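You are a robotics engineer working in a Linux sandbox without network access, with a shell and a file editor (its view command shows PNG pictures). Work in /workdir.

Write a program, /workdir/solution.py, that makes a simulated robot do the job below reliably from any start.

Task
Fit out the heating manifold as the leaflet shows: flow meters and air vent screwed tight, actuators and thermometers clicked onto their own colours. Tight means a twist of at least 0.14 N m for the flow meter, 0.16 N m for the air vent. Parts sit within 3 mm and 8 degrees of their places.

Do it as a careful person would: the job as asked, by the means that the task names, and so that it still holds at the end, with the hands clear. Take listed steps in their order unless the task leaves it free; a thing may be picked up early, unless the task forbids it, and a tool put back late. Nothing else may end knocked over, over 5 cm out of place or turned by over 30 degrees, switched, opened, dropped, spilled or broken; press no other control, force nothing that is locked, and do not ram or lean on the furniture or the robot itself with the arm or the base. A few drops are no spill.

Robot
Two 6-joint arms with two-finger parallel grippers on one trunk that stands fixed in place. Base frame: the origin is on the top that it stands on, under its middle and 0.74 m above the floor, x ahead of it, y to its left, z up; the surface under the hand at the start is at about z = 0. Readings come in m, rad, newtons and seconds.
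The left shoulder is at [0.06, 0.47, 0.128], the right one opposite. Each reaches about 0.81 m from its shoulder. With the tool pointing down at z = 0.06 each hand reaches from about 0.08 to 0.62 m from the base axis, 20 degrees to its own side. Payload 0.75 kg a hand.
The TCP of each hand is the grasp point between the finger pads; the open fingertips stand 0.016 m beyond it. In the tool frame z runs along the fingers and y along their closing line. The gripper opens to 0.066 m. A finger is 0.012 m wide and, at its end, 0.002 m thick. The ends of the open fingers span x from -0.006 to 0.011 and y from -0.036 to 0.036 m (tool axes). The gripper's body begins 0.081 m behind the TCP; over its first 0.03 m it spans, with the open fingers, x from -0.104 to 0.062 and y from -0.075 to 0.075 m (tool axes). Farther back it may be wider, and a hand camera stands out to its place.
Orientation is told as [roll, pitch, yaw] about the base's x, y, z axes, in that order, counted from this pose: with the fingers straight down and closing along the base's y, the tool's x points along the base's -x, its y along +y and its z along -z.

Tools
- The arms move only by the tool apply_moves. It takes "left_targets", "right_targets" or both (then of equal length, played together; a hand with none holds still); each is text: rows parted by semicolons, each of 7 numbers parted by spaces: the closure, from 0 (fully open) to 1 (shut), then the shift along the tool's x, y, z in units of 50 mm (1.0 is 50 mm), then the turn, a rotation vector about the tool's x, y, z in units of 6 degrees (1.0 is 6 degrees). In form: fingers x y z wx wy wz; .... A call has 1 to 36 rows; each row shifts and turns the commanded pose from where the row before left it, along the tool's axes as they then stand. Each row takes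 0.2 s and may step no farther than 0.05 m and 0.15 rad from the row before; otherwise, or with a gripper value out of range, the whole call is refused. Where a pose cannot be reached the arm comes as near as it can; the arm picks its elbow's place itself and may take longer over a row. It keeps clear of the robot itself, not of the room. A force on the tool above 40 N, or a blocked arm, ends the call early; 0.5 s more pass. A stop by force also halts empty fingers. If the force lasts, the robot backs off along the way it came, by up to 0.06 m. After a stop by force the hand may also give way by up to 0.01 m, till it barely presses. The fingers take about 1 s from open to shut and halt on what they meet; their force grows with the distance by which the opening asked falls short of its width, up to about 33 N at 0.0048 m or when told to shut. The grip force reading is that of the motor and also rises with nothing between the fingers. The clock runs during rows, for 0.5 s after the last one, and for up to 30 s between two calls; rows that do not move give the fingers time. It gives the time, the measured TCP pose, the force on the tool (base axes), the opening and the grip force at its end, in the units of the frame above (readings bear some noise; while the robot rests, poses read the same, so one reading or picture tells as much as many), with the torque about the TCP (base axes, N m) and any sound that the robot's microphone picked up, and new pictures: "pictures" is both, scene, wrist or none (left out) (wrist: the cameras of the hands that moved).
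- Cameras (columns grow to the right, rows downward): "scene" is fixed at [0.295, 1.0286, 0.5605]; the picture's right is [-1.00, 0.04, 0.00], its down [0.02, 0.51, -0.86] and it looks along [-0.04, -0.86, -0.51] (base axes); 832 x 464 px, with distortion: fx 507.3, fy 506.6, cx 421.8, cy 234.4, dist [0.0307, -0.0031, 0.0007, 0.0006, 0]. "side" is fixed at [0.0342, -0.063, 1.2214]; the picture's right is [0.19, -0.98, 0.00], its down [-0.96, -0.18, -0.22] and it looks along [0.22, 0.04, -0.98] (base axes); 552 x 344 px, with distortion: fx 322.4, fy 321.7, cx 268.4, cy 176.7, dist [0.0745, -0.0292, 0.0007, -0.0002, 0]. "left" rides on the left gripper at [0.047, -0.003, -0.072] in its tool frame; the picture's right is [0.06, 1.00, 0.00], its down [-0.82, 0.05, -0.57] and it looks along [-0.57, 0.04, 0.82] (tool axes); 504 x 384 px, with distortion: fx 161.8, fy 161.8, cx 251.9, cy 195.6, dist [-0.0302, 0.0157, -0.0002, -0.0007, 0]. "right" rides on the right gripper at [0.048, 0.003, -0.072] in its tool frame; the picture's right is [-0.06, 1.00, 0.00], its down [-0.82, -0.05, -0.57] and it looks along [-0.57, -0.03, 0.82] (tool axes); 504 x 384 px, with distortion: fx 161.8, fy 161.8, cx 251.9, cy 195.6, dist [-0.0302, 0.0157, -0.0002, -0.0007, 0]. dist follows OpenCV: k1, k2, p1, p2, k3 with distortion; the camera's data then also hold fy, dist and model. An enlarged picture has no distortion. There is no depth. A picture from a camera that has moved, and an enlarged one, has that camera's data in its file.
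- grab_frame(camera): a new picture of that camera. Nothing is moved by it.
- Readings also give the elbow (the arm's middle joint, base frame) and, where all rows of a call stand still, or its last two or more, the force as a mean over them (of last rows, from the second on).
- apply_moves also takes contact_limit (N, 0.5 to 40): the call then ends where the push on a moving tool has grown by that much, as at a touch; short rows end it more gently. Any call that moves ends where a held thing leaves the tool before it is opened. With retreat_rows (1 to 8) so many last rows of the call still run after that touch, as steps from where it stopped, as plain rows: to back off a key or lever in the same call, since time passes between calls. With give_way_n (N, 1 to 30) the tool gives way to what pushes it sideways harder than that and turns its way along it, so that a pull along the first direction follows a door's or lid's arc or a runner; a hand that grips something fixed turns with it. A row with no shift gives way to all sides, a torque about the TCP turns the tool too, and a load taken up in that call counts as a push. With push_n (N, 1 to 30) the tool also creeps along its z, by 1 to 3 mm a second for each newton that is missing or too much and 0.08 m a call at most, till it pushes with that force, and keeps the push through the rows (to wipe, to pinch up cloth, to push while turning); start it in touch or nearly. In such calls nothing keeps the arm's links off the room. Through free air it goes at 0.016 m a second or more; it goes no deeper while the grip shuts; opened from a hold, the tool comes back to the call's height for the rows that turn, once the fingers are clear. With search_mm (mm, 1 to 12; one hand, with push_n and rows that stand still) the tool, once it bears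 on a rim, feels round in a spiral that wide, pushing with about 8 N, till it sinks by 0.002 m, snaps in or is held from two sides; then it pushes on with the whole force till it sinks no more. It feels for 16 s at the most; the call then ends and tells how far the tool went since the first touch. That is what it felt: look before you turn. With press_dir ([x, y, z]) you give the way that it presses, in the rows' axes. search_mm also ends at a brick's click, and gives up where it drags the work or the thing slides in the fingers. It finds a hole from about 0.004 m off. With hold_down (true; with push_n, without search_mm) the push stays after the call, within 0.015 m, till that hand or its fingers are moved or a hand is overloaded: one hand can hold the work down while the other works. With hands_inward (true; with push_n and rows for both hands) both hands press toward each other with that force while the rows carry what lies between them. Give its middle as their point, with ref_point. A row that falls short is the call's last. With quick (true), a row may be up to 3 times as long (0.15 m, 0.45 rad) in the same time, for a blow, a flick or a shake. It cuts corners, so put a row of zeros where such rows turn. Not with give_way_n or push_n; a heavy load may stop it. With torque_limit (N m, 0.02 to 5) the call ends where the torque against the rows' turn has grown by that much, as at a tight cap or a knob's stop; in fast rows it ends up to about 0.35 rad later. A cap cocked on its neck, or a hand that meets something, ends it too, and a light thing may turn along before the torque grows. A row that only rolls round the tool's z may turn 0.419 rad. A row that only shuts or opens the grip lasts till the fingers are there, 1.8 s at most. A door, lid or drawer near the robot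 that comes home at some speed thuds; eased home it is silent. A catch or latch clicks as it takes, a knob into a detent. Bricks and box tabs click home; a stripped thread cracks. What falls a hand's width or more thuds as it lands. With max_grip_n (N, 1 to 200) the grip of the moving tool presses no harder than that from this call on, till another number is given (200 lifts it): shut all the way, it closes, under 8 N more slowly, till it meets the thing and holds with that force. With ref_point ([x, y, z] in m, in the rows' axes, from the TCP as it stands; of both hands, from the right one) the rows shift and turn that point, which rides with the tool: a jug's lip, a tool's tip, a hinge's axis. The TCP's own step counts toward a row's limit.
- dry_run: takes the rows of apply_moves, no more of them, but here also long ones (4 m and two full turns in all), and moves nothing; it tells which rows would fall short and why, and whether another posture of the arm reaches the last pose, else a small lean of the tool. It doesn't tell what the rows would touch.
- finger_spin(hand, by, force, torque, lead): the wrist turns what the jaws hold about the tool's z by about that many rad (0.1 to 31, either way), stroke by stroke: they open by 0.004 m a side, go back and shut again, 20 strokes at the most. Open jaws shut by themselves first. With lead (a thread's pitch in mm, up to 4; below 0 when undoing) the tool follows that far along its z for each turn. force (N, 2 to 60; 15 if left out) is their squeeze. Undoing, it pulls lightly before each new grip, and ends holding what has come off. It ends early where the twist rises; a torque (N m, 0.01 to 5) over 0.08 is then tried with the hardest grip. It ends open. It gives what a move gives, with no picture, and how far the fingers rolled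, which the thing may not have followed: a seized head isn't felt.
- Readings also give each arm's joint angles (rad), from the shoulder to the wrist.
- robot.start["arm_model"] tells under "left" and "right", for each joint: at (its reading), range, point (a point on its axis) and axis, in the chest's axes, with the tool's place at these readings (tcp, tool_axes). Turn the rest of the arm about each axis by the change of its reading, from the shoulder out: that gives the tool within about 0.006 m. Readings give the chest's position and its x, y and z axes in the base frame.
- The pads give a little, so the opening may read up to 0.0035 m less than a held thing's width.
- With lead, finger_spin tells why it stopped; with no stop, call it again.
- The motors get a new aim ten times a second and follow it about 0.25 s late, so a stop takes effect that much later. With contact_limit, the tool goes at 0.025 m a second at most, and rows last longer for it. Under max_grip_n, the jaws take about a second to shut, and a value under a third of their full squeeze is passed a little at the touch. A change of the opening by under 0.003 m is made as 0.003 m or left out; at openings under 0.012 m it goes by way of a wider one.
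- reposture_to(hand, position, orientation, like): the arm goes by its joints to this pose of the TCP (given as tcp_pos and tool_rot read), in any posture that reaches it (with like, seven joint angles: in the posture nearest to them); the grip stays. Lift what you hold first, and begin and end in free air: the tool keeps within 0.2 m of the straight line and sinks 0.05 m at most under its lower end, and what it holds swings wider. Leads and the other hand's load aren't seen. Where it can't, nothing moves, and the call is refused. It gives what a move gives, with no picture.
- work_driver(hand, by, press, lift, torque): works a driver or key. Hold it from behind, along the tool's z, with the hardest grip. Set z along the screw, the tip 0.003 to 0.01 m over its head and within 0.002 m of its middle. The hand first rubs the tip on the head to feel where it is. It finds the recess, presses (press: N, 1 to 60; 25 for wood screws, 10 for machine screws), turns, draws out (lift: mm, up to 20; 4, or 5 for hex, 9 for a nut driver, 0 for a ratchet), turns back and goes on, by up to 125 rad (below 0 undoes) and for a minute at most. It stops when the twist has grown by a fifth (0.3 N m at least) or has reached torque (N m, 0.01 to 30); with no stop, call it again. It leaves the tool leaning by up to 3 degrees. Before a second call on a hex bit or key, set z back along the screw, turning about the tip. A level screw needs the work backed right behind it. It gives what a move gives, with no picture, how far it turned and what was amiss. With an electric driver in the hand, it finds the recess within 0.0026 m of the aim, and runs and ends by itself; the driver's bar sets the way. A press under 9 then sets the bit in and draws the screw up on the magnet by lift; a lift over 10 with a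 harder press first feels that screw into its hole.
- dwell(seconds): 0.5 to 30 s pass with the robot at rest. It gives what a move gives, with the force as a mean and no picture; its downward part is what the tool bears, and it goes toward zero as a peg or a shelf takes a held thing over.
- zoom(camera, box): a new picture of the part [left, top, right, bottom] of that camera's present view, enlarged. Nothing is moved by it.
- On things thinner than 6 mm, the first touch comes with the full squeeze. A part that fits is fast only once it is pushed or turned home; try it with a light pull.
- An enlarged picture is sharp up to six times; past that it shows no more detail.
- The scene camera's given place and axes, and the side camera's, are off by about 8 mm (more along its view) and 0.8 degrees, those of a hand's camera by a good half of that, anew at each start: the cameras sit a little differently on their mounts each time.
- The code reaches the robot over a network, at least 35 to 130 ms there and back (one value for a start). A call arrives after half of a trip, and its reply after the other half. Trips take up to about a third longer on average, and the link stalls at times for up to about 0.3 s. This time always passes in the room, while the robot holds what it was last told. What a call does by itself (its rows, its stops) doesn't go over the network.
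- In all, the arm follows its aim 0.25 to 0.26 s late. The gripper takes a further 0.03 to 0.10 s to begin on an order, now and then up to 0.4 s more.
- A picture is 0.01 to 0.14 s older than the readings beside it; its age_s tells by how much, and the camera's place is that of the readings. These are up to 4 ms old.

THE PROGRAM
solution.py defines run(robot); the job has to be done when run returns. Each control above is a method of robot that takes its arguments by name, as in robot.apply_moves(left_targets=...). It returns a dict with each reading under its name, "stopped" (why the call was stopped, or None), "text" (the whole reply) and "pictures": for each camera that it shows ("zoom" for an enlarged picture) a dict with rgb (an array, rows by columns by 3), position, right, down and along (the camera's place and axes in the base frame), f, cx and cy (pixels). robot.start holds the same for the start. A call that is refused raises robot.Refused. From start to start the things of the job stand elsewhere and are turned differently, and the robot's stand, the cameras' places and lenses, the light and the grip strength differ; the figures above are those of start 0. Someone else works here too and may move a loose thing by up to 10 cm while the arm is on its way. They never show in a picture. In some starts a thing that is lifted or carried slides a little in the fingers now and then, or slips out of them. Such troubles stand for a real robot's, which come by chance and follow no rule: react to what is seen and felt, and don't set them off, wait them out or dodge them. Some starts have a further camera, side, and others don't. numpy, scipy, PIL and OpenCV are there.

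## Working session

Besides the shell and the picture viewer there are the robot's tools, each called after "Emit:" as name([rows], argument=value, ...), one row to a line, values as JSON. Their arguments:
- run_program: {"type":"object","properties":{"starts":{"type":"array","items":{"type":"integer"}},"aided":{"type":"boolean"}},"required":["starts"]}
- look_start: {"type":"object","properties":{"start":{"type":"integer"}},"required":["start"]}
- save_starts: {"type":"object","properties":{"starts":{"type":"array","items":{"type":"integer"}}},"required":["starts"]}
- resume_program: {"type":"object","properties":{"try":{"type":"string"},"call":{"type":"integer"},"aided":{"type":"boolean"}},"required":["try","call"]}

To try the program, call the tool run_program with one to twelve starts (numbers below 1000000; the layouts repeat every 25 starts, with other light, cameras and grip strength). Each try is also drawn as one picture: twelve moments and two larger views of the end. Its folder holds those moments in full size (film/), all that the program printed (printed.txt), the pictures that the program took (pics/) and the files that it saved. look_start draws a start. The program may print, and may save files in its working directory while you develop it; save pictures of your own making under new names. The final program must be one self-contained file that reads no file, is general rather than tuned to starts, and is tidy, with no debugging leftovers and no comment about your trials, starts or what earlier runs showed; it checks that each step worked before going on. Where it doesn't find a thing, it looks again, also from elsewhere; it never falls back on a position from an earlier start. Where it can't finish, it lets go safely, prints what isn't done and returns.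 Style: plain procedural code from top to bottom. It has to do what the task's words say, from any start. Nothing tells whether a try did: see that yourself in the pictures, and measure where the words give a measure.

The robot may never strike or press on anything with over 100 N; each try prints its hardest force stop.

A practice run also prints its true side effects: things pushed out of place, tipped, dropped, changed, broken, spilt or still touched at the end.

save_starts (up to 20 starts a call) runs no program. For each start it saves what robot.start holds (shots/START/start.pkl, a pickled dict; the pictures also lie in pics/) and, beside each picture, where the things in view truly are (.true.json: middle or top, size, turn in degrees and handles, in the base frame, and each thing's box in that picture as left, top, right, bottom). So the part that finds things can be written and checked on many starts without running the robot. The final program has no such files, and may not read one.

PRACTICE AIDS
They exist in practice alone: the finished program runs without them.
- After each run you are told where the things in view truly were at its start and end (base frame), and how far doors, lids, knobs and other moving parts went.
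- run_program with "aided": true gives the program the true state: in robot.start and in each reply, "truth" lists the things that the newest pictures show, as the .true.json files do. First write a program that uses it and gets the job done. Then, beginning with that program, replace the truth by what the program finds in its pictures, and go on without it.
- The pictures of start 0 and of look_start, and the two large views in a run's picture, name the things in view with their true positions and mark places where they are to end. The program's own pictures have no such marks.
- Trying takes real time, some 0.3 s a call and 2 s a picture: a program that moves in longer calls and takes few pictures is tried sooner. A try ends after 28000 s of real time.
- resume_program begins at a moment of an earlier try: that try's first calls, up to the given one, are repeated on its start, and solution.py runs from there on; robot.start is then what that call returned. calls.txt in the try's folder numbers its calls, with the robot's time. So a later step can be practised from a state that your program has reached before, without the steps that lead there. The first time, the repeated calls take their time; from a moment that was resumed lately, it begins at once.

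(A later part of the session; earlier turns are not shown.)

```bash
cd /workdir && cat src/f_find.py
```

```text
# ---------------------------------------------------------------- finding the leaflet and the loose parts

SEARCH_LEVEL = .015
SEARCH_SPOTS = np.column_stack(grid(np.arange(0, .7, .02), np.arange(-.76, .7, .02), [SEARCH_LEVEL]))


def find_leaflet(job):
    """Finds the leaflet's foot as the near edge of a wide white patch behind the manifold."""
    centre, white, tried = job["manifold"][0] * [1, 1, 0] + [.24, 0, 0], 0, []
    x, y = np.meshgrid(np.arange(-60, 61) * CELL, np.arange(-140, 141) * CELL)
    headings = np.radians(np.arange(-18, 19, 1.5))
    for count, arm in enumerate(job["arms"][::-1] * 3):
        view = view_from_above(job, arm, centre + SHOULDERS[arm["side"]] * [0, .3, 0] - [.03, 0, 0], .33, .3, tried)
        if not view:
            continue
        plan = plan_view(job, view, centre, .46, 0)
        white = white + np.maximum(plan["maps"]["white"], plan["maps"]["grey"])
        scores = []
        for heading in headings:
            behind, along = x * np.cos(heading) + y * np.sin(heading), abs(y * np.cos(heading) - x * np.sin(heading))
            edge = np.where((behind > 0) & (along < .215), 1, -1) * (abs(behind) < .025) * (along < .25)
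            scores.append(cv2.matchTemplate(np.clip(white, -1, 1), np.float32(edge / abs(edge).sum()), cv2.TM_CCORR))
        k, row, column = np.unravel_index(np.argmax(scores), np.shape(scores))
        note("leaflet", scores[k][row, column], np.degrees(headings[k]), (plan["corner"] + np.add([column, row], [60, 140]) * CELL) * 1000)  #dbg
        if count and scores[k][row, column] > .7:
            job["leaflet"] = leaflet_body(np.append(plan["corner"] + np.add([column, row], [60, 140]) * CELL, 0), headings[k], .225)
            return
    raise Trouble("the leaflet is not found")


def match_holes(dark, holes):
    """Where these holes best fit a map of dark spots: the mean and the least darkness, the map's cell, and the heading."""
    margin, options = 48, []
    span = len(dark) - 2 * margin
    for heading in np.radians(np.arange(-24, 25, 1.5)):
        cells = np.round(np.array(holes) / 1000 @ about(2, heading)[:2, :2].T / CELL).astype(int) + margin
        layers = np.array([dark[row:row + span, column:column + span] for column, row in cells])
        row, column = np.unravel_index(layers.sum(0).argmax(), (span, span))
        options.append((layers[:, row, column].mean(), layers[:, row, column].min(), (column + margin, row + margin), heading))
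    return max(options)


def find_rack(job, place, half, holes):
    """Finds a wooden rack beside the manifold by its holes."""
    centre, dark, tried = job["manifold"][0] * [1, 1, 0] + [*np.divide(place, 1000), RACK_HEIGHT], 0, []
    off = np.hypot(*np.mgrid[-6:7, -6:7]) * CELL
    for count in range(4):
        view = view_from_above(job, nearer_arm(job, centre), centre, .26, .17, tried)
        if not view:
            continue
        plan = plan_view(job, without_fixtures(job, view), centre, .2, RACK_HEIGHT)
        around = cv2.erode(plan["light"], np.uint8(abs(off - .011) < .001))
        dark = np.maximum(dark, cv2.GaussianBlur(np.clip(around - plan["light"], 0, 1), (0, 0), 1.5))
        mean, least, cell, heading = match_holes(dark, holes)
        note("rack", mean, least, (plan["corner"] + np.multiply(cell, CELL) - centre[:2]) * 1000, np.degrees(heading))  #dbg
        if least > .15 or (count == 3 and mean > .2):
            body = box([*(plan["corner"] + np.multiply(cell, CELL)), 0], [*np.divide(half, 1000), RACK_HEIGHT], about(2, heading))
            return job["racks"].append(dict(body, slack=.001))


def without_fixtures(job, view):
    """The view with all that is tall and in its place masked out."""
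    masked = view["masked"].copy()
    hulls = [hull_of(part) for part in job["parts"] if "port" in part]
    for body in fixed_bodies(job):
        half = body["half"]
        if len(half) == 3:
            corners = np.column_stack(grid(*[[-1, 1]] * 3)) * half
        else:
            angle, end = grid(np.arange(12) * np.pi / 6, [-1, 1])
            corners = np.column_stack([half[0] * np.cos(angle), half[0] * np.sin(angle), half[1] * end])
        hulls.append(np.maximum(body["centre"] + corners @ body["R"].T, [-9, -9, 0]))
    for hull in hulls:
        paint_hull(view, masked, hull, 1)
    return dict(view, masked=masked)


def looks_of(shape, R):
    """How the points of the skin look in these axes. Steel mirrors the table unless it faces upward."""
    _, normals, _, looks = shape["skin"]
    return np.where((looks == "steel") & (normals @ R[2] > .4), "grey", looks)


def stamp(plan, part, half):
    """For each look of the part, how much it would cover of the plan's cells round the part's middle."""
    shape, R = SHAPES[part["name"]], frame_of(part["axis"])
    (points, normals, areas, _), looks = shape["skin"], looks_of(shape, R)
    eye = (plan["eye"] - part["foot"]) @ R
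    facing = (normals * unit(eye - points)).sum(1)
    seen = (facing > 0) & (looks != "steel")
    seen[seen] = ~hidden(shape, points[seen], eye)
    points, looks = part["foot"] + points[seen] @ R.T, looks[seen]
    rays = unit(plan["eye"] - points)
    flat = points - rays * ((points[:, 2] - plan["level"]) / rays[:, 2])[:, None]
    columns, rows = np.clip(np.round((flat - middle(part))[:, :2] / CELL).astype(int) + half, 0, 2 * half).T
    cells, weights, size = rows * (2 * half + 1) + columns, (facing * areas)[seen] / rays[:, 2] / CELL ** 2, 2 * half + 1
    return {look: np.float32(np.bincount(cells[looks == look], weights[looks == look], size * size)).reshape(size, size)
            for look in set(looks)}


def guesses_at(job, plan, row, column, names, slack=0):
    """The parts, each at its best resting pose, whose colours would best explain the plan within slack cells of this one."""
    half, reach = 24, 14
    windows = {look: np.pad(cells, half + reach)[row:row + 2 * (half + reach) + 1, column:column + 2 * (half + reach) + 1]
               for look, cells in plan["maps"].items()}
    spot, guesses = np.append(plan["corner"] + np.array([column, row]) * CELL, 0), []
    levels = [0] + [RACK_HEIGHT] * any(distance_to(rack, spot) < .005 for rack in job["racks"])
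    for name in names:
        if (windows.get(name.split()[0], windows["brass"] * 0 + 1) > 0).sum() < 12:
            continue
        for lean, level in zip(*grid(RESTS[name.split()[-1]], levels)):
            best = -np.inf, None
            for heading in np.arange(20) * np.pi / 10 if lean % 180 else [0]:
                part = raised(resting(name, np.radians(lean), heading, spot), level)
                cells = stamp(plan, part, half)
                score = sum(cv2.matchTemplate(windows[look], weights, cv2.TM_CCORR) for look, weights in cells.items())
                covered = cv2.dilate(cv2.GaussianBlur(sum(cells.values()), (0, 0), 1.2), np.ones((2 * slack + 1,) * 2))
                score = np.where(covered[::-1, ::-1][half - reach:half + reach + 1, half - reach:half + reach + 1] > .3, score, -np.inf)
                shift = np.subtract(np.unravel_index(score.argmax(), score.shape)[::-1], reach) * CELL
                if score.max() > best[0]:
                    best = score.max(), dict(part, foot=part["foot"] + [*shift, 0])
            guesses.append(best)
    most = max([score for score, _ in guesses] + [20])
    return [part for score, part in sorted(guesses, key=lambda guess: -guess[0])[:5] if score > .7 * most]


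def colour_match(job, view, part):
    """From -1 to 1, how well the picture's colours suit the part, its own colour, and wood round it."""
    shape, R = SHAPES[part["name"]], frame_of(part["axis"])
    (points, normals, areas, _), looks = shape["skin"], looks_of(shape, R)
    eye = (view["p"] - part["foot"]) @ R
    weights = np.maximum((normals * unit(eye - points)).sum(1), 0) * areas * ~hidden(shape, points, eye) * (looks != "steel")
    pixels = project(view, part["foot"] + points @ R.T)
    rim = cv2.convexHull(np.float32(pixels))[:, 0]
    rim = np.linspace(rim, np.roll(rim, 1, 0), 4).reshape(-1, 2)
    rim = rim + unit(rim - pixels.mean(0)) * .006 * view["f"] / norm(middle(part) - view["p"])
    pixels, looks, weights = np.vstack([pixels, rim])[None], np.append(looks, ["wood"] * len(rim)), np.append(weights, [1e-5] * len(rim))
    weights *= (sample(view["masked"], pixels)[0] == 0) & (pixels[0] > 0).all(1) & (pixels[0] < view["rgb"].shape[1::-1]).all(1)
    suits = sum(np.where(looks == look, values, 0) for look, values in likeness(sample(tones_of(job, view), pixels)[0]).items())
    return [(suits * weights)[some].sum() / (weights[some].sum() + 1e-5) for some in (looks != "wood", looks == part["name"].split()[0], looks == "wood")]


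def measure_loose(job, view, part, slack):
    """The part as this picture shows it near its supposed pose, with the trust that it deserves.

    Of parts that differ only in colour it is the one that all pictures so far speak for.
    """
    others = [other for other in job["parts"] if norm(middle(other) - middle(part)) > .022]
    for reach, spread in ((slack, [slack, slack, .001, .06, .06, .2]), (.0015, [.002, .002, .0015, .06, .06, .1])):
        found = fit(view, [part], middle(part), spread, reach, others, rounds=6)
        part = found["things"][0]
    matches = {name: colour_match(job, view, dict(part, name=name)) for name in dict.fromkeys(KIT) if name.split()[-1] == kind_of(part)}
    votes = {name: part.get("votes", {part["name"]: .1}).get(name, 0) + match[1] for name, match in matches.items()}
    name = max(votes, key=votes.get)
    whole, own, around = matches[name]
    trust = found["quality"] + .6 * whole + .5 * min(own, 0) + .3 * min(around, 0) - 8 / (found["points"] + 8)
    part = dict(part, info=(found["quality"], found["points"], whole, own, around))  #dbg
    return dict(part, name=name, votes=votes, trust=trust, sure=trust > 1 or part.get("sure", False),
                detail=view["f"] / norm(middle(part) - view["p"]))


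def best_of(job, view, guesses, slack):
    """The guess that the picture bears out best. A middling one is tried again a little along its axis."""
    found = [measure_loose(job, view, guess, slack) for guess in guesses]
    for part in sorted(found, key=lambda part: -part["trust"])[:2]:
        if part["trust"] > .4 and max(other["trust"] for other in found) < 1.05 and abs(part["axis"][2]) < .7:
            found += [measure_loose(job, view, dict(part, foot=part["foot"] + part["axis"] * [shift, shift, 0]), .002) for shift in (-.006, .006)]
    return max(found, key=lambda part: part["trust"], default=dict(trust=-1))


def well_seen(view, points):
    """Which of these points on the table the view shows steeply and finely enough, and with room round them."""
    ring = np.array([[0, 0, 0], [.025, 0, 0], [-.025, 0, 0], [0, .025, 0], [0, -.025, 0]])
    pixels = project(view, points[:, None] + ring)
    clear = (sample(view["masked"], pixels) == 0) & (pixels > 0).all(-1) & (pixels < view["rgb"].shape[1::-1]).all(-1)
    return clear.all(1) & (unit(view["p"] - points)[:, 2] > .68) & ((points - view["p"]) @ view["R"][:, 2] / view["f"] < .0014)


def note_parts(job, view, centre, half, aim=None):
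    """Brings the list of loose parts up to date with what the view shows round the centre."""
    view = without_fixtures(job, view)
    plan = plan_view(job, view, centre, half, SEARCH_LEVEL)
    for part in [part for part in job["parts"] if "port" not in part and in_sight(view, part)]:
        found = best_of(job, view, [part], .004)
        column, row = np.round((middle(part)[:2] - plan["corner"]) / CELL).astype(int)
        if found["trust"] < 1 and (part is aim or well_seen(view, middle(part)[None])[0]) and 0 <= min(row, column) <= max(row, column) < len(plan["seen"]):
            fresh = best_of(job, view, guesses_at(job, plan, row, column, [part["name"]], 6), .003)
            lead = 0 if found["trust"] < .65 else .3 if found["sure"] else .1
            found = fresh if fresh["trust"] > found["trust"] + lead else found
        note("again", part["name"], found["trust"], np.array(found["info"]), (middle(found) - middle(part)) * 1000)  #dbg
        if found["trust"] > .65 and (part is aim or found["detail"] > .8 * part["detail"] or well_seen(view, middle(part)[None])[0]):
            part.update(found)
        elif found["trust"] < .45 and (part is aim or well_seen(view, middle(part)[None])[0]):
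            forget(job, part)
    lure = np.maximum(np.max([cells for look, cells in plan["maps"].items() if look not in ("black", "glass", "wood")], 0), 0)
    table = cv2.morphologyEx(np.uint8(plan["maps"]["wood"] > .3), cv2.MORPH_OPEN, np.ones((7, 7), np.uint8))
    table = cv2.morphologyEx(table, cv2.MORPH_CLOSE, cv2.getStructuringElement(cv2.MORPH_ELLIPSE, (45, 45)))
    lure = cv2.GaussianBlur(lure * table, (0, 0), 2)
    spots = np.dstack([*np.meshgrid(*(plan["corner"][:, None] + np.arange(len(lure)) * CELL)), np.full(lure.shape, SEARCH_LEVEL)])
    for _ in range(20):
        taken = cv2.dilate(np.uint8(depth_map(dict(view, masked=0 * view["masked"]), job["parts"]) < 9), np.ones((9, 9), np.uint8))
        lure *= sample(taken, project(view, spots)) == 0
        row, column = np.unravel_index(lure.argmax(), lure.shape)
        if lure[row, column] < .45:
            break
        cv2.circle(lure, (int(column), int(row)), 8, 0, -1)
        names = [name for name in dict.fromkeys(KIT) if sum(part["name"] == name and "port" in part for part in job["parts"]) < KIT.count(name)]
        found = best_of(job, view, guesses_at(job, plan, row, column, names), .003)
        if "name" in found: note("found", found["name"], found["trust"], np.array(found["info"]), middle(found) * 1000, found["axis"])  #dbg
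        if found["trust"] > .65:
            for rival in [part for part in job["parts"] if "port" not in part and norm(middle(part) - middle(found)) < .022]:
                forget(job, rival)
            job["parts"].append(found)
    show(view, job["parts"], "parts")  #dbg
    return view


def forget(job, part):
    job["parts"] = [other for other in job["parts"] if other is not part]


def loose_parts(job, name):
    return [part for part in job["parts"] if part["name"] == name and "port" not in part]


def missing(job):
    return [name for name in dict.fromkeys(KIT) if sum(part["name"] == name for part in job["parts"]) < KIT.count(name)]


def survey(job, centre=None):
    """Looks over the table, from round the centre outward, till all parts of the kit are known."""
    tried = []
    for room in (.035, .012):
        unseen = np.min([distance_to(body, SEARCH_SPOTS) for body in fixed_bodies(job)], 0) > room
        unseen &= np.min([norm(SEARCH_SPOTS - shoulder) for shoulder in SHOULDERS.values()], 0) < .74
        while unseen.sum() > 3:
            if not missing(job):
                return
            spots = SEARCH_SPOTS[unseen]
            crowd = np.exp(-(norm(spots[:, None] - spots) / .12) ** 2).sum(1)
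            if centre is None:
                target = spots[(np.minimum(crowd, 70) * np.where(spots[:, 1] * SHOULDERS[job["busy"]][1] > 0, 1, .15)).argmax()]
            else:
                target = spots[(np.minimum(crowd, 20) / (.1 + norm(spots - centre))).argmax()]
            view = view_from_above(job, nearer_arm(job, target), target, .3, .23, tried)
            unseen &= norm(SEARCH_SPOTS - target) > .035
            if view:
                unseen &= ~well_seen(note_parts(job, view, target, .3), SEARCH_SPOTS)
```

```bash
cd /workdir && sed -i 's/note("again", part\["name"\], found\["trust"\], np.array(found\["info"\]), (middle(found) - middle(part)) \* 1000)  #dbg/if "name" in found: note("again", part["name"], found["trust"], np.array(found["info"]), (middle(found) - middle(part)) * 1000)  #dbg/' src/f_find.py && ls runs/034_start31 | head -30; grep -n "twists" runs/034_start31/out.txt | cut -c1-200; cat src/i_mount.py
```

```text
calls.pkl
calls.txt
dbg
film
film.png
job_138.pkl
job_152.pkl
job_175.pkl
job_207.pkl
job_226.pkl
job_248.pkl
job_277.pkl
job_293.pkl
job_315.pkl
job_346.pkl
job_371.pkl
job_398.pkl
job_426.pkl
job_449.pkl
job_470.pkl
job_501.pkl
job_524.pkl
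job_552.pkl
job_575.pkl
job_614.pkl
job_664.pkl
job_676.pkl
job_702.pkl
job_735.pkl
job_741.pkl
138:[134]   twists [0.   0.21 0.17 0.25 0.1  0.   0.06]
197:[203]   twists [0.   0.28 0.32]
255:[273]   twists [0.   0.19 0.29 0.32]
313:[342]   twists [0.   0.26 0.39]
463:[497]   twists [0.   0.26 0.39]
# ---------------------------------------------------------------- mounting

NEARBY = sorted(np.column_stack(grid(*[np.arange(-2, 3) * .003] * 2, [0])), key=norm)


def home_of(job, name, port):
    """Where the part stands when it is home on this port."""
    kind = name.split()[-1]
    level = MOUNTS[kind]["level"]
    return dict(solid(name, ports_at(*job["manifold"])[port]["foot"] + UP * level), port=port,
                sunk=-level if kind in PLUGS else -1, crooked=False, locked=False, fast=False, presses=0)


def placed(job, name, port):
    return next((part for part in job["parts"] if part["name"] == name and part.get("port") == port), None)


def fixtures(job, but=None):
    """The ports and the parts on them as they show: an actuator covers its seat, and a collar makes one with its meter."""
    parts = [part for part in job["parts"] if "port" in part and part is not but]
    covered = [part["port"] for part in job["parts"] if "port" in part and kind_of(part) == "actuator"]
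    collared = [part["port"] for part in job["parts"] if "port" in part and kind_of(part) == "collar"]
    things = [port for k, port in enumerate(ports_at(*job["manifold"])) if k not in covered]
    for part in parts:
        if kind_of(part) == "meter" and part["port"] in collared:
            things.append(dict(part, name="collared meter"))
        elif kind_of(part) == "actuator" or part["port"] not in covered + collared:
            things.append(part)
    return things


def move_manifold(job, pivot, motion):
    """Notes that the manifold, with all that is on it, has slid on the table."""
    spin = about(2, motion[5])
    shift = pivot + motion[:3] * [1, 1, 0] - spin @ pivot
    job["manifold"] = shift + spin @ job["manifold"][0], spin @ job["manifold"][1]
    for part in job["parts"]:
        if "port" in part:
            part.update(moved(part, shift, spin))


def sight_home(job, arm, view, name, port):
    """Where the part's home lies for this arm in this posture, going by the ports and parts round it."""
    home, part = home_of(job, name, port), placed(job, name, port)
    near = [thing for thing in fixtures(job, part) if norm((thing["foot"] - home["foot"])[:2]) < .13]
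    others = [moved(arm["held"], *tool_pose(arm))] if arm["held"] else [part] if part and name != "collar" else []
    best = dict(quality=-1)
    for shift in NEARBY:
        found = fit(view, [moved(thing, shift, np.eye(3)) for thing in near], home["foot"] + shift,
                    [.002, .002, .0001, .002, .002, .006], .002, others, rounds=8)
        if found["points"] < 40 and not shift.any():
            return home
        best = max(best, dict(found, motion=found["motion"] + [*shift, 0, 0, 0]), key=lambda found: found["quality"])
        if best["roughly"] > .6:
            break
    note("  home", best["quality"], best["points"], best["roughly"], best["motion"] * 1000); show(view, best["things"] + others, "home")  #dbg
    if best["roughly"] < .48:
        job["manifold moved"] = True
        raise Trouble("the manifold is not where it was")
    if norm(best["motion"][:2]) > .002:
        move_manifold(job, home["foot"], best["motion"])
    return dict(home, foot=home["foot"] + best["motion"][:3] * [1, 1, 0])


def set_in(job, arm, name, port, q):
    """Brings the held part over its place and taps it lightly till it has entered. Returns its home as felt.

    If the hand drifts aside as it sinks, the part has caught on the rim and swung in the fingers.
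    """
    mounting, failed = MOUNTS[name.split()[-1]], []
    for _ in range(8):
        seen = sight_home(job, arm, hover(job, arm, home_of(job, name, port), q, mounting["clear"] + .02), name, port)
        offsets = np.column_stack(grid(*[np.arange(-12, 13) * .00025] * 2, [0]))
        odds = np.exp(-(norm(offsets) / .0015) ** 2) * np.prod([1 - .8 * np.exp(-(norm(offsets - miss) / .0012) ** 2) for miss in failed], 0)
        target = dict(seen, foot=seen["foot"] + offsets[odds.argmax()])
        settle(arm, arm["held"], raised(target, mounting["meets"] + .009), .001, .02, 2)
        settle(arm, arm["held"], raised(target, mounting["meets"] + .003), .0007, .02, 5)
        note("  above", st(arm, seen))  #dbg
        miss = push_in(arm, arm["held"], target, mounting["entered"] - .001, .002, [(2, 0), (4, 0), (4, 2)])
        if mounting["entered"] < miss[2] < mounting["meets"] - .001:
            miss = push_in(arm, arm["held"], target, mounting["entered"], .002, [(6, 3)])
        check_grip(arm)
        swung = norm(miss[:2]) > .003
        if miss[2] < mounting["entered"] and not swung:
            return dict(target, foot=target["foot"] + miss * [1, 1, 0])
        failed.append(offsets[odds.argmax()] + miss * [1, 1, 0] * (.3 if swung else 1))
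        q = arm["q"]
        ease(arm)
        slide(arm, *pose_for(arm["held"], raised(target, mounting["clear"] + .02), tool_pose(arm)[1]), pace=.3, rest=0)
    job["manifold moved"] = True
    raise Trouble("the part does not go in")


def mount(job, arm, name, port, q):
    """Sets the held part on its port, pushes it as far as it goes, and leaves it there."""
    kind, clicks = name.split()[-1], arm["clicks"]
    job["scene"] = home_of(job, name, port)["foot"]
    home = set_in(job, arm, name, port, q)
    if kind in SCREWED:
        push_in(arm, arm["held"], home, .0065, .002, [(4, 0), (7, 2)])
    elif kind == "collar":
        push_in(arm, arm["held"], home, .0015, .012, [(4, 0), (8, 2)])
    elif arm["clicks"] == clicks:
        push_in(arm, arm["held"], home, -.003, .004, [(8, 2), (15, 0), (22, 0)])
    part = raised(home_of(job, name, port), max(miss_of(arm, arm["held"], home)[2], 0))
    part["locked"] = kind in CLICKED and arm["clicks"] > clicks
    let_go(job, arm, part, MOUNTS[kind]["clear"] + .02)
    if kind not in SCREWED:
        inspect(job, arm, part)


def fit_on_port(view, home, others):
    """The part as it stands on its port: upright at some height, a little aside from where it is expected, or leaning."""
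    mounting, fits = MOUNTS[kind_of(home)], []
    heights = np.arange(0, mounting["clear"] + .001, .002)
    batches = [[(shift + UP * height, UP, [.001], .02) for height in heights] for shift in NEARBY[:9]]
    batches.insert(5, [(UP * .6 * mounting["meets"], about(2, heading) @ about(1, lean) @ UP, [.003, .001], .1)
                       for heading, lean in zip(*grid(np.arange(24) * np.pi / 12, [.13, .2, .27]))])
    for batch in batches:
        for shift, axis, reaches, swing in batch:
            found = dict(things=[dict(home, foot=home["foot"] + shift, axis=axis, sunk=home["sunk"] - shift[2])])
            for reach in reaches:
                spread = [reaches[0], reaches[0], .002, swing, swing, swing]
                found = fit(view, found["things"], middle(found["things"][0]), spread, reach, others, rounds=5)
            fits.append(found)
        best = max(fits, key=lambda found: found["quality"] - .3 * angle_between(found["things"][0]["axis"], UP))
        if best["quality"] > .55:
            break
    return best


def inspect(job, arm, part, view=None):
    """Measures how the part stands on its port. Returns its home as seen from here, and its height above that."""
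    kind, home = kind_of(part), home_of(job, part["name"], part["port"])
    view = view or look(arm, np.vstack([hull_of(home), hull_of(raised(part, .005))]), .03)
    home = sight_home(job, arm, view, part["name"], part["port"])
    others = [thing for thing in fixtures(job) if norm((thing["foot"] - home["foot"])[:2]) > .01]
    found = fit_on_port(view, home, others)
    miss, axis = found["things"][0]["foot"] - home["foot"], found["things"][0]["axis"]
    note("  inspect", part["name"], found["quality"], found["points"], miss * 1000, np.degrees(axis[:2]), found["roughly"]); show(view, found["things"], "inspect", others)  #dbg
    if found["quality"] < .45 or found["roughly"] < .55:
        raise Trouble(f"the {part['name']} is not seen on its port")
    crooked = angle_between(axis, UP) > .11 and not part["locked"]
    part.update(foot=home_of(job, part["name"], part["port"])["foot"] + miss * [crooked, crooked, 1], axis=axis if crooked else UP,
                sunk=home["sunk"] - miss[2], crooked=crooked)
    if part["locked"]:
        part["fast"] = miss[2] < (.0015 if kind in SCREWED else .0025)
    else:
        part["fast"] = miss[2] < .0014 and kind not in SCREWED + CLICKED and not crooked
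    return dict(home, foot=home["foot"] + miss * [1, 1, 0] * (norm(miss[:2]) > .0015)), miss[2]


def come_over(job, part, rise):
    """Brings the better placed hand over the part, as upright as it reaches.

    Returns the arm, the part in tool axes as it lies when the fingertips are on it, and the joint readings above it.
    """
    mounting, leans, options = MOUNTS[kind_of(part)], np.arange(0, .8, .02), []
    for arm in job["arms"]:
        outward = (part["foot"] - SHOULDERS[arm["side"]])[:2]
        R = about(2, np.arctan2(outward[1], outward[0])) @ about(1, -leans) @ TOOL_DOWN
        p = part["foot"] + UP * mounting["touch"] - R @ FINGERTIP
        above = joints_for(arm, p + UP * rise, R)
        low, high = joint_margin(joints_for(arm, p + UP * .005, R)) > .02, joint_margin(above) > .02
        if (low & high).any():
            cost = norm(outward) + leans[low.argmax()] - .03 * (job["busy"] == arm["side"])
            options.append((cost, arm, seen_from(part, p[low.argmax()], R[low.argmax()]), above[(low & high).argmax()]))
    if not options:
        raise Trouble(f"the {part['name']} is out of reach from above")
    _, arm, grasp, above = min(options, key=lambda option: option[0])
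    take_turn(job, arm)
    job["scene"] = part["foot"]
    arm["closure"] = closure_for(mounting["gap"])
    travel(job, arm, above)
    return arm, grasp, above


def roll(arm, angle, step=.41, **options):
    """Turns the hand about its fingers."""
    count = int(np.ceil(abs(angle) / step + 1e-6))
    return send(arm, np.tile([0, 0, 0, 0, 0, angle / count], (count, 1)), **options)


def tighten(arm, wanted):
    """Turns on in small steps till the twist stays well above the wanted one. Returns the twist that was held."""
    twists = [0]
    while len(twists) < 3 or (len(twists) < 7 and np.mean(twists[-2:]) < wanted + .1 and arm["q"][5] < JOINT_HIGH[5]):
        twists.append(roll(arm, .1 if twists[-1] < .3 else .01)[arm["side"] + "_moment"][2])
    note("  twists", np.array(twists))  #dbg
    return np.convolve(twists, [.5, .5]).max()


def screw_tight(job, part):
    """Screws the part down stroke by stroke, till it stands at home and resists with enough twist."""
    mounting, wanted = MOUNTS[kind_of(part)], TIGHT[kind_of(part)]
    arm, grasp, above = come_over(job, part, SHAPES[part["name"]]["high"] - mounting["touch"] + .012)
    home, height = inspect(job, arm, part)
    if part["crooked"]:
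        return
    settle(arm, grasp, raised(home, height + .004), .002, .01, 2)
    for stroke in range(8):
        roll(arm, -2.7 - arm["q"][5])
        settle(arm, grasp, raised(home, height + .001), .0013, .0025, 4)
        arm["closure"] = 1
        send(arm, np.zeros((1, 6)))
        note("  grip", st(arm, home, grasp), arm["gap"] * 1000, arm["reply"][arm["side"] + "_gripper_force"])  #dbg
        if not -.014 < arm["gap"] - mounting["gap"] < -.006:
            raise Trouble(f"the fingers do not find the {part['name']}")
        stopped = roll(arm, 2.45 - arm["q"][5], .41 if height > .0016 else .25, torque_limit=.14)["stopped"]
        part["locked"] = bool(stopped) and tighten(arm, wanted) > wanted + .05
        height = max(height - THREAD_PITCH * (arm["q"][5] + 2.7) / (2 * np.pi), 0)
        astray = norm(miss_of(arm, grasp, home)[:2]) > .002
        note("  stroke", st(arm, home, grasp), arm["gap"] * 1000, arm["q"][5], arm["reply"][arm["side"] + "_moment"][2])  #dbg
        arm["closure"] = closure_for(mounting["gap"])
        send(arm, np.zeros((1, 6)))
        if stopped or astray or stroke > 2:
            home, height = inspect(job, arm, part)
            if part["fast"]:
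                break
    roll(arm, above[5] - arm["q"][5])
    slide(arm, *tool_pose(arm, above), pace=.5, rest=0)


def press_home(job, part):
    """Presses the part down with the fingertips, harder and harder, till it clicks or sinks no more."""
    arm, grasp, above = come_over(job, part, .04 if kind_of(part) == "collar" else .025)
    home, height = inspect(job, arm, part)
    if part["crooked"] or (part["fast"] and height < .0008):
        return
    clicks = arm["clicks"]
    settle(arm, grasp, raised(home, height + .012), .001, .02, 2)
    settle(arm, grasp, raised(home, height + (.009 if kind_of(part) == "insert" else .005)), .001, .01, 4)
    push_in(arm, grasp, home, -.003, .003, [(6, 0), (14, 0), (21, 0), (26, 0), (30, 0), (33, 0)][:4 + part["presses"]], 35 + 3 * part["presses"])
    ease(arm)
    slide(arm, *tool_pose(arm, above), pace=.3)
    part["presses"] += 1
    part["locked"] |= arm["clicks"] > clicks or kind_of(part) not in CLICKED or part["presses"] > 2
    inspect(job, arm, part)
```

```bash
cd /workdir && ls runs/034_start31 | grep -v job_ ; X="zzz" ./lg 034_start31 112 140 200; cat lg
```

```text
calls.pkl
calls.txt
dbg
film
film.png
out.txt
pics
printed.txt
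solution.py
views.pkl
[112] stroke -0.6,0.1,2.6 t0.4 Fz0 23.400 2.439 0.040
[115] settle [-1.09 1.15 -2.37]
[116] settle [1.41 -1.51 2.52]
[117] settle [-2.08 2.93 -4.53]
[118] settle [0.99 -1.77 7.31]
[119] grip -0.5,-2.7,10.2 t0.6 Fz6 23.100 27.700
[120] stroke 1.2,-0.6,9.3 t0.3 Fz3 23.400 2.435 0.010
[123] settle [-0.23 -0.18 -3.48]
[124] settle [-0.2 0.19 4.2 ]
[125] settle [-0.02 0.71 -6.56]
[126] settle [0. -0.63 5.78]
[127] grip -0.5,-1.0,7.9 t0.4 Fz3 23.400 26.300
[128] > apply_moves {'torque_limit': 0.14} stopped in row 18 (left hand): the torque grew by the amount asked
[134] twists [0. 0.21 0.17 0.25 0.1 0. 0.06]
[134] stroke 6.3,1.1,8.7 t0.8 Fz0 21.600 1.910 0.060
[136] home 0.800 301 0.800 [0.04 -0.78 0.07 -0.64 0.48 -0.07]
[136] inspect flow meter 0.757 279 [0.17 -0.1 0.15] [-0.3 0.07] 0.760
[138] ===== flow meter 1 t 318.100 
[138] saved 138
[138] plan flow meter [-9. -9. -9.02 -9.02 -9. -9. ] mount [2. 2.] pick [1.8 1.57 1.82 -1. 1.86 -1. ]
[138] -> 1.373 left [527.54 188.67 11.37] staging 0.025 [22.42 0. 8.31] -97.500 [-0.89 -0.44 -0.14] [450.67 435.27 16.18]
[140] again red thermometer 1.329 [0.93 73. 0.83 0.85 0.57] [0.86 -0.62 0.76]
[140] again collar -1.000 [0. 0. 0. 0. 0.] [0. 0. 0.]
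[140] again flow meter 1.234 [0.78 292. 0.8 0. 0.77] [-0.32 -0.57 1.75]
#!/bin/sh
# lg RUN [from call] [to call] [width]
d=$(ls -d /workdir/runs/$1* | tail -1)
awk -v a=${2:-0} -v b=${3:-99999} '{ if (match($0,/^\[[0-9]+\]/)) n=substr($0,2,RLENGTH-2)+0; if (n>=a && n<=b) print }' $d/out.txt | grep -v -E "${X:-saved|settle}" | sed -E 's/ sd \[.*//; s/; the commanded pose.*//; s/  +/ /g; s/\[ /[/g' | cut -c1-${4:-150}
```

View /workdir/runs/034_start31/film.png

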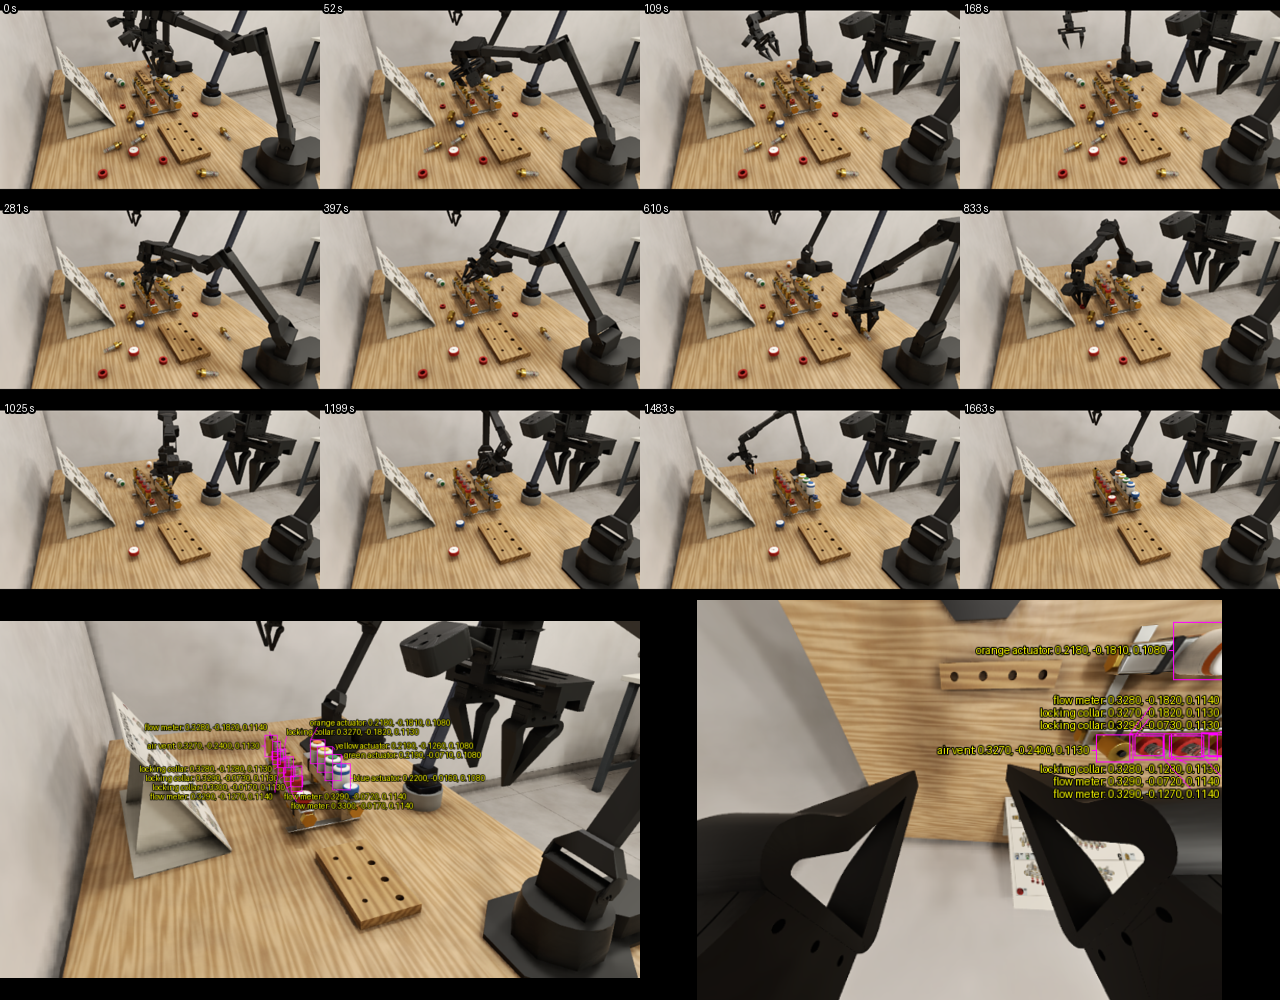

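```bash
cd /workdir && cat src/h_handle.py src/c_move.py
```

```text
# ---------------------------------------------------------------- picking and laying down

def settle(arm, held, goal, aside, above, tries):
    """Brings the foot of what the tool holds to the goal, correcting for what the joints' friction leaves.

    It tries again while the foot is farther aside or above than this, or too low.
    """
    p, R = pose_for(held, goal, tool_pose(arm)[1])
    for _ in range(tries):
        reply = slide(arm, p, R, rest=1, pace=.5)
        miss = miss_of(arm, held, goal)
        note("  settle", miss * 1000)  #dbg
        if reply["stopped"] or (miss[2] > .003 and reply[arm["side"] + "_contact_force"][2] > 25):
            arm["shunned"].append(arm["q"])
            raise Trouble("the hand has met something")
        if norm(miss[:2]) < aside and -max(.001, above / 2) < miss[2] < above:
            return
    if tries > 1 and norm(miss) > .008:
        arm["shunned"].append(joints_for(arm, p, R))
        raise Trouble("the hand does not get to its place")


def miss_of(arm, held, goal):
    return moved(held, *tool_pose(arm))["foot"] - goal["foot"]


def push_in(arm, held, goal, depth, stride, forces, limit=36):
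    """Pushes what the tool holds down toward the goal till it is this near or clicks.

    The next of the forces, each a push and a sideways shake, is only used while it sticks, and only
    if the force reading is going to stay under the limit.
    """
    R, slack, level = tool_pose(arm)[1], arm["aim"] - arm["q"], 0
    slack[1] = JOINT_PLAY[1]
    slack = np.clip(slack, -JOINT_PLAY, JOINT_PLAY)
    miss = miss_of(arm, held, goal)
    while miss[2] > depth and level < len(forces):
        q = joints_for(arm, *pose_for(held, raised(goal, max(miss[2] - stride, 0)), R)) + slack
        if np.isnan(q).any():
            raise Trouble("the place is out of reach")
        force, shake = forces[level]
        angles = np.arange(6) * 2.6 + level
        sideways = np.column_stack([np.cos(angles), np.sin(angles), 0 * angles])[:6 * (shake > 0)] * shake
        reply = press(arm, q, held["foot"], np.vstack([sideways, np.zeros(3)]) - UP * force)
        before, miss = miss, miss_of(arm, held, goal)
        note("  push", force, shake, st(arm, goal, held))  #dbg
        level += before[2] - miss[2] < .0015
        coming = reply[arm["side"] + "_contact_force"][2] + forces[min(level, len(forces) - 1)][0] - force
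        if reply["stopped"] or clicked(reply) or coming > limit:
            break
    return miss


def pick(job, arm, part, grasp, q):
    """Looks at the part once more from just above, grips it and lifts it."""
    planned, (p, R) = dict(part), tool_pose(arm, q)
    take_turn(job, arm)
    arm["closure"] = closure_for(grasp["width"] + SPARE_GAP)
    job["scene"] = middle(part)
    travel(job, arm, joints_for(arm, p + UP * PICK_RISE, R))
    failures = part.get("failures", 0)
    part.update(trust=0, failures=failures + 1)
    if "port" in part:
        inspect(job, arm, part)
    else:
        note_parts(job, look(arm, middle(part), .075), middle(part), .12, part)
        if part["trust"] < .8 - .1 * failures:
            arm["shunned"].append(q)
            raise Trouble("the part is not seen where it was")
    poses = np.array([q, joints_for(arm, *pose_for(grasp, part, R))])
    before, now = clearance(arm, poses, hand_balls(grasp["width"] + SPARE_GAP), obstacles(job, [part]))
    if (part["name"] != planned["name"] or norm(middle(part) - middle(planned)) > .008
            or angle_between(part["axis"], planned["axis"]) > .12 or not now > min(before, .004) - .003):
        part["failures"] = failures + .3
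        arm["shunned"] += [q] * (failures > 0)
        raise Trouble("the part does not lie as it was thought to")
    settle(arm, grasp, raised(part, .022), .002, .01, 1)
    settle(arm, grasp, part, .0015, .002, 3)
    set_fingers(arm, 0)
    held = seen_from(part, *tool_pose(arm))
    note("  gripped", arm["gap"] * 1000, arm["reply"][arm["side"] + "_gripper_force"], held["foot"] * 1000, held["axis"], grasp["foot"] * 1000)  #dbg
    arm["held"] = dict(solid(part["name"], held["foot"] * [1, 0, 1], unit(held["axis"] * [1, 0, 1])), width=grasp["width"])
    forget(job, part)
    if not has_grip(arm):
        arm["shunned"].append(q)
        arm["held"] = None
        raise Trouble("the fingers do not find the part")
    slide(arm, p + UP * PICK_RISE, R, pace=.5, rest=1)
    check_grip(arm)


def has_grip(arm):
    return -.0036 < arm["gap"] - arm["held"]["width"] < .004


def check_grip(arm):
    if not has_grip(arm):
        raise Trouble("the part is not in the fingers as it should be")


def measure_held(arm, view):
    """Finds how the part lies in the fingers, searching wider if it has slid or swung."""
    p, R = tool_pose(arm)
    pad, expected = p + R @ [.002, 0, .006], moved(arm["held"], p, R)
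    best = dict(things=[expected], merit=-1, roughly=0)
    for slips, swings in [([0], [0]), ([-.006, .006], [0]), (np.arange(-3, 4) * .004, np.arange(-4, 5) * .2),
                          ([-.006, -.003, .003, .006], [-.1, 0, .1])]:
        held = best["things"][0] if len(swings) == 3 else expected
        for slip, swing in zip(*grid(slips, swings)):
            spin = turn(R[:, 1] * swing)
            found = dict(things=[moved(held, pad - spin @ (pad - held["axis"] * slip), spin)])
            for reach in (.002, .0007):
                found = fit(view, found["things"], pad, [.003, .001, .003, .03, .1, .03], reach, axes=R, rounds=5)
            change = .3 * angle_between(found["things"][0]["axis"], expected["axis"]) + 5 * norm(middle(found["things"][0]) - middle(expected))
            best = max(best, dict(found, merit=found["quality"] - change), key=lambda found: found["merit"])
        if best["merit"] > .62:
            break
    held = seen_from(best["things"][0], p, R)
    note("  held", best["quality"], best["roughly"], best.get("points"), (held["foot"] - arm["held"]["foot"]) * 1000, np.degrees(np.cross(arm["held"]["axis"], held["axis"])))  #dbg
    if best["roughly"] > .5:
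        arm["held"] = held
    return best["roughly"] > .5


def hover(job, arm, place, q, rise):
    """Carries the part to just over a place and measures it there. Returns the picture of both.

    If the part has shifted in the fingers, the hand's way of holding it there is chosen anew.
    """
    for _ in range(3):
        goal = joints_for(arm, *pose_for(arm["held"], raised(place, rise), tool_pose(arm, q)[1]))
        travel(job, arm, goal)
        check_grip(arm)
        before = arm["held"]
        view = look(arm, np.vstack([hull_of(moved(before, *tool_pose(arm))), hull_of(raised(place, rise / 4))]), .012)
        if not measure_held(arm, view):
            raise Trouble("the part is not seen in the fingers")
        if norm(arm["held"]["foot"] - before["foot"]) < .004 and angle_between(arm["held"]["axis"], before["axis"]) < .1:
            return view
        scores, joints = ways_to_hold(arm, place, rise, bodies_round(job, place), [as_grasp(arm["held"])])
        if scores[0] < 0:
            break
        q = joints[0]
    raise Trouble("the part has shifted too far in the fingers")


def let_go(job, arm, part, rise):
    """Opens the fingers, notes the part as left there, and lifts the hand off it."""
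    ease(arm)
    p, R = tool_pose(arm)
    set_fingers(arm, arm["held"]["width"] + SPARE_GAP)
    arm["held"] = None
    job["parts"] += [part] if part else []
    slide(arm, p + UP * rise, R, pace=.4, rest=0)


def lay_down(job, arm, place, q):
    """Sets the held part on the table."""
    hover(job, arm, place, q, .035)
    settle(arm, arm["held"], raised(place, .005), .002, .004, 2)
    push_in(arm, arm["held"], raised(place, -.003), .0005, .002, [(2, 0)])
    let_go(job, arm, dict(place, detail=0), PICK_RISE)


def put_back(job, arm):
    """Sets the held part on a free spot of the table as it happens to be held, and lets go of it."""
    held = moved(arm["held"], *tool_pose(arm))
    for lean in np.radians([*RESTS[kind_of(held)], 0, 45]):
        for place in staging_places(job, held, arm, arm, lean):
            scores, joints = ways_to_hold(arm, place, .04, obstacles(job), [as_grasp(arm["held"])])
            if scores[0] > 0:
                travel(job, arm, joints_for(arm, *pose_for(arm["held"], raised(place, .04), tool_pose(arm, joints[0])[1])))
                push_in(arm, arm["held"], raised(place, -.02), .0005, .005, [(2, 0)])
                job["scene"] = middle(place)
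                return let_go(job, arm, None, PICK_RISE)
    raise Trouble("no place to put the part back")


# ---------------------------------------------------------------- moving

def clicked(reply):
    return any(line.startswith("heard") and ("snap" in line or "click" in line) for line in reply.get("text", "").splitlines())


def take_readings(arm, reply):
    """Notes the arm's state from a reply. Unless it presses, the motors' aim is within the joints' play."""
    side = arm["side"]
    R = Rotation.from_euler("xyz", reply[side + "_tool_rot"]).as_matrix() @ TOOL_DOWN
    q = inverse(np.array(reply[side + "_tcp_pos"]) - SHOULDERS[side], R)
    read = np.delete(reply[side + "_joint angles"], 2) * (LEFT_SIGNS if side == "left" else 1)
    arm["q"] = q if abs(q - read).max() < .02 else read
    arm["gap"] = reply[side + "_finger_gap"]
    arm["reply"] = reply
    arm["clicks"] += clicked(reply)
    if reply.get("stopped") or arm["aim"] is None:
        arm["aim"] = arm["q"]
    elif not arm["pressing"]:
        arm["aim"] = np.clip(arm["aim"], arm["q"] - JOINT_PLAY, arm["q"] + JOINT_PLAY)
    return reply


def make_arm(robot, side):
    """An arm with its camera as it is told to be mounted."""
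    arm = dict(robot=robot, side=side, errors=np.zeros(18), sightings=[], shunned=[], closure=0., held=None, aim=None,
               pressing=False, clicks=0)
    take_readings(arm, robot.start)
    picture = robot.start["pictures"].get(side) or robot.grab_frame(camera=side)["pictures"][side]
    p, R = tool_pose(arm)
    axes = Rotation.from_matrix(np.column_stack([picture["right"], picture["down"], picture["along"]])).as_matrix()
    arm["mount"] = R.T @ (picture["position"] - p), R.T @ axes
    arm["lens"] = dict(f=picture["f"], centre=np.array([picture["cx"], picture["cy"]]), size=np.array(picture["rgb"].shape[1::-1]))
    return arm


def send(arm, steps, **options):
    """Plays rows of shift and turn in tool axes, at the present closure."""
    rows = np.column_stack([np.full(len(steps), arm["closure"]), steps / np.repeat([.05, np.radians(6)], 3)])
    for first in range(0, len(rows), 36):
        text = "; ".join(" ".join(f"{value:.5f}" for value in row) for row in rows[first:first + 36])
        reply = arm["robot"].apply_moves(**{arm["side"] + "_targets": text}, **options)
        if reply["stopped"]:
            break
    return take_readings(arm, reply)


def steer(arm, aims, pace=1., rest=2, **options):
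    """Takes the motors' aim through these joint readings."""
    steps = []
    for a, b in zip([arm["aim"], *aims], aims):
        for count in range(1, 200):
            p, R = forward(np.linspace(a, b, count + 1))[2:]
            leg = np.hstack([apply(back(R[:-1]), p[1:] - p[:-1]), turn_of(back(R[:-1]) @ R[1:])])
            if norm(leg[:, :3]).max() < .045 * pace and norm(leg[:, 3:]).max() < .14 * pace:
                break
        steps += list(leg)
    arm["aim"] = aims[-1]
    return send(arm, np.vstack([steps, np.zeros((rest, 6))]), **options)


def follow(arm, path, **options):
    """Moves freely through these joint readings, leading each joint by its play."""
    start = arm["q"]
    legs = np.diff([start, *path], axis=0)
    leads = np.clip(legs / .0015, -1, 1) * JOINT_PLAY
    arm["pressing"] = False
    reply = steer(arm, path + leads, **options)
    if not reply["stopped"]:
        dragged = ((arm["q"] - start) * np.sign(legs[-1]) > .002) | (abs(legs[-1]) > .03)
        arm["aim"] = np.where(dragged, arm["q"] + leads[-1], arm["aim"])
    return reply


def press(arm, q, point, forces, pace=.1):
    """Aims beyond the joint readings q, so that this point of the tool presses with these forces in turn."""
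    p, R = tool_pose(arm, q + np.vstack([np.zeros(6), np.eye(6) * 1e-6]))
    spots = p + R @ point
    levers = (spots[1:] - spots[0]) / 1e-6
    arm["pressing"] = True
    return steer(arm, q + np.reshape(forces, (-1, 3)) @ levers.T / JOINT_STIFFNESS, pace)


def ease(arm):
    """Stops pressing."""
    steer(arm, [arm["q"]], pace=.3, rest=1)
    arm["pressing"] = False


def line_to(arm, p, R, start=None):
    """Joint readings along the straight line of the TCP to p, R."""
    p0, R0 = tool_pose(arm, start)
    spin = turn_of(R @ R0.T)
    shares = np.linspace(0, 1, 2 + int(norm(p - p0) / .012 + norm(spin) / .12))[1:, None]
    return joints_for(arm, p0 + shares * (p - p0), turn(shares * spin) @ R0)


def slide(arm, p, R, **options):
    """Moves the tool straight to p, R."""
    path = line_to(arm, p, R)
    if joint_margin(path).min() < -.06 or abs(np.diff([arm["q"], *path], axis=0)).max() > .6:
        raise Trouble("a straight move is out of reach")
    return follow(arm, path, **options)


def closure_for(gap):
    return float(np.clip(1 - gap / FULL_GAP, 0, 1))


def set_fingers(arm, gap):
    arm["closure"] = closure_for(gap)
    return send(arm, np.zeros((3, 6)))


def risen(arm, q, height):
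    """Joint readings with the TCP raised to this height, the tool leaning outward where it has to."""
    p, R = tool_pose(arm, q)
    outward = unit((p - SHOULDERS[arm["side"]]) * [1, 1, 0])
    lean, inward = grid(np.arange(0, 1.3, .1), [0, .04, .08, .14])
    ways = joints_for(arm, np.append(p[:2], max(p[2], height)) - inward[:, None] * outward, turn(lean[:, None] * np.cross(outward, UP)) @ R)
    cost = lean + inward * 8 + 9 * (joint_margin(ways) < 0) + 9 * (np.nan_to_num(abs(ways - q).max(1), nan=9) > 1.5)
    return ways[cost.argmin()] if cost.min() < 9 else q


def leeway(arm, way, balls, bodies):
    """By how much a way through these joint readings has more room than wanted. Near its ends less will do."""
    samples = np.vstack([np.linspace(a, b, 2 + int((abs(b - a) * [25, 25, 25, 10, 10, 6]).max())) for a, b in zip(way, way[1:])])
    room = clearance(arm, samples, balls, bodies)
    from_ends = np.array([abs(samples - end).max(1) for end in (way[0], way[-1])]).T
    return (room - np.minimum((room[[0, -1]] - .003 + from_ends * .06).min(1), .025)).min()


def find_way(job, arm, goal):
    """A way to the goal that keeps clear of everything known, and its leeway. Where no plain way does, the best is bent at random."""
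    bodies, balls = obstacles(job), hand_balls(max(arm["gap"], FULL_GAP * (1 - arm["closure"])), arm["held"])
    plain, chance = [(0, 0), (.13, 0), (.2, 0), (.27, 0), (.33, 0), (.27, .5), (.33, 1)], np.random.default_rng(0)
    best, most = None, -np.inf
    for k in range(200):
        if k < len(plain):
            height, home = plain[k]
            first, last = risen(arm, arm["q"], height), risen(arm, goal, height)
            between = (first + last) / 2
            between[1:5] += home * (PARKED - between)[1:5]
            way = np.array([arm["q"], first, between, last, goal])
        else:
            way, bent = best.copy(), chance.random(3) < .5
            way[1:4][bent] = np.clip(way[1:4][bent] + chance.normal(0, .1, 6), JOINT_LOW + .03, JOINT_HIGH - .03)
        spare = leeway(arm, way, balls, bodies) if k < len(plain) or joint_margin(way[1:4]).min() > -.06 else -1
        if spare > most:
            best, most = way, spare
        if most >= (0 if k < len(plain) - 1 else -.005):
            break
    return best, most


def travel(job, arm, goal, rest=2):
    """Takes the arm to these joint readings, slowly if the way is tight."""
    if joint_margin(goal) < -.06:
        raise Trouble("a pose is out of reach")
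    way, spare = find_way(job, arm, goal)
    if spare < -.018:
        arm["shunned"].append(goal)
        raise Trouble("no clear way")
    path = [b for a, b in zip(way, way[1:]) if abs(b - a).max() > 1e-4] or [goal]
    reply = follow(arm, path, pace=.4 if spare < -.005 else .7 if arm["held"] else 1, rest=rest)
    if reply["stopped"]:
        arm["shunned"].append(goal)
        raise Trouble(f"the arm was stopped on its way: {reply['stopped']}")
    if abs(arm["q"] - goal).max() > .03:
        follow(arm, [goal], rest=rest)


def take_turn(job, arm):
    """Parks the other arm, so that this one has the table to itself."""
    job["busy"] = arm["side"]
    for other in job["arms"]:
        if other is not arm and abs(other["q"] - PARKED).max() > .1:
            travel(job, other, PARKED, rest=0)
```

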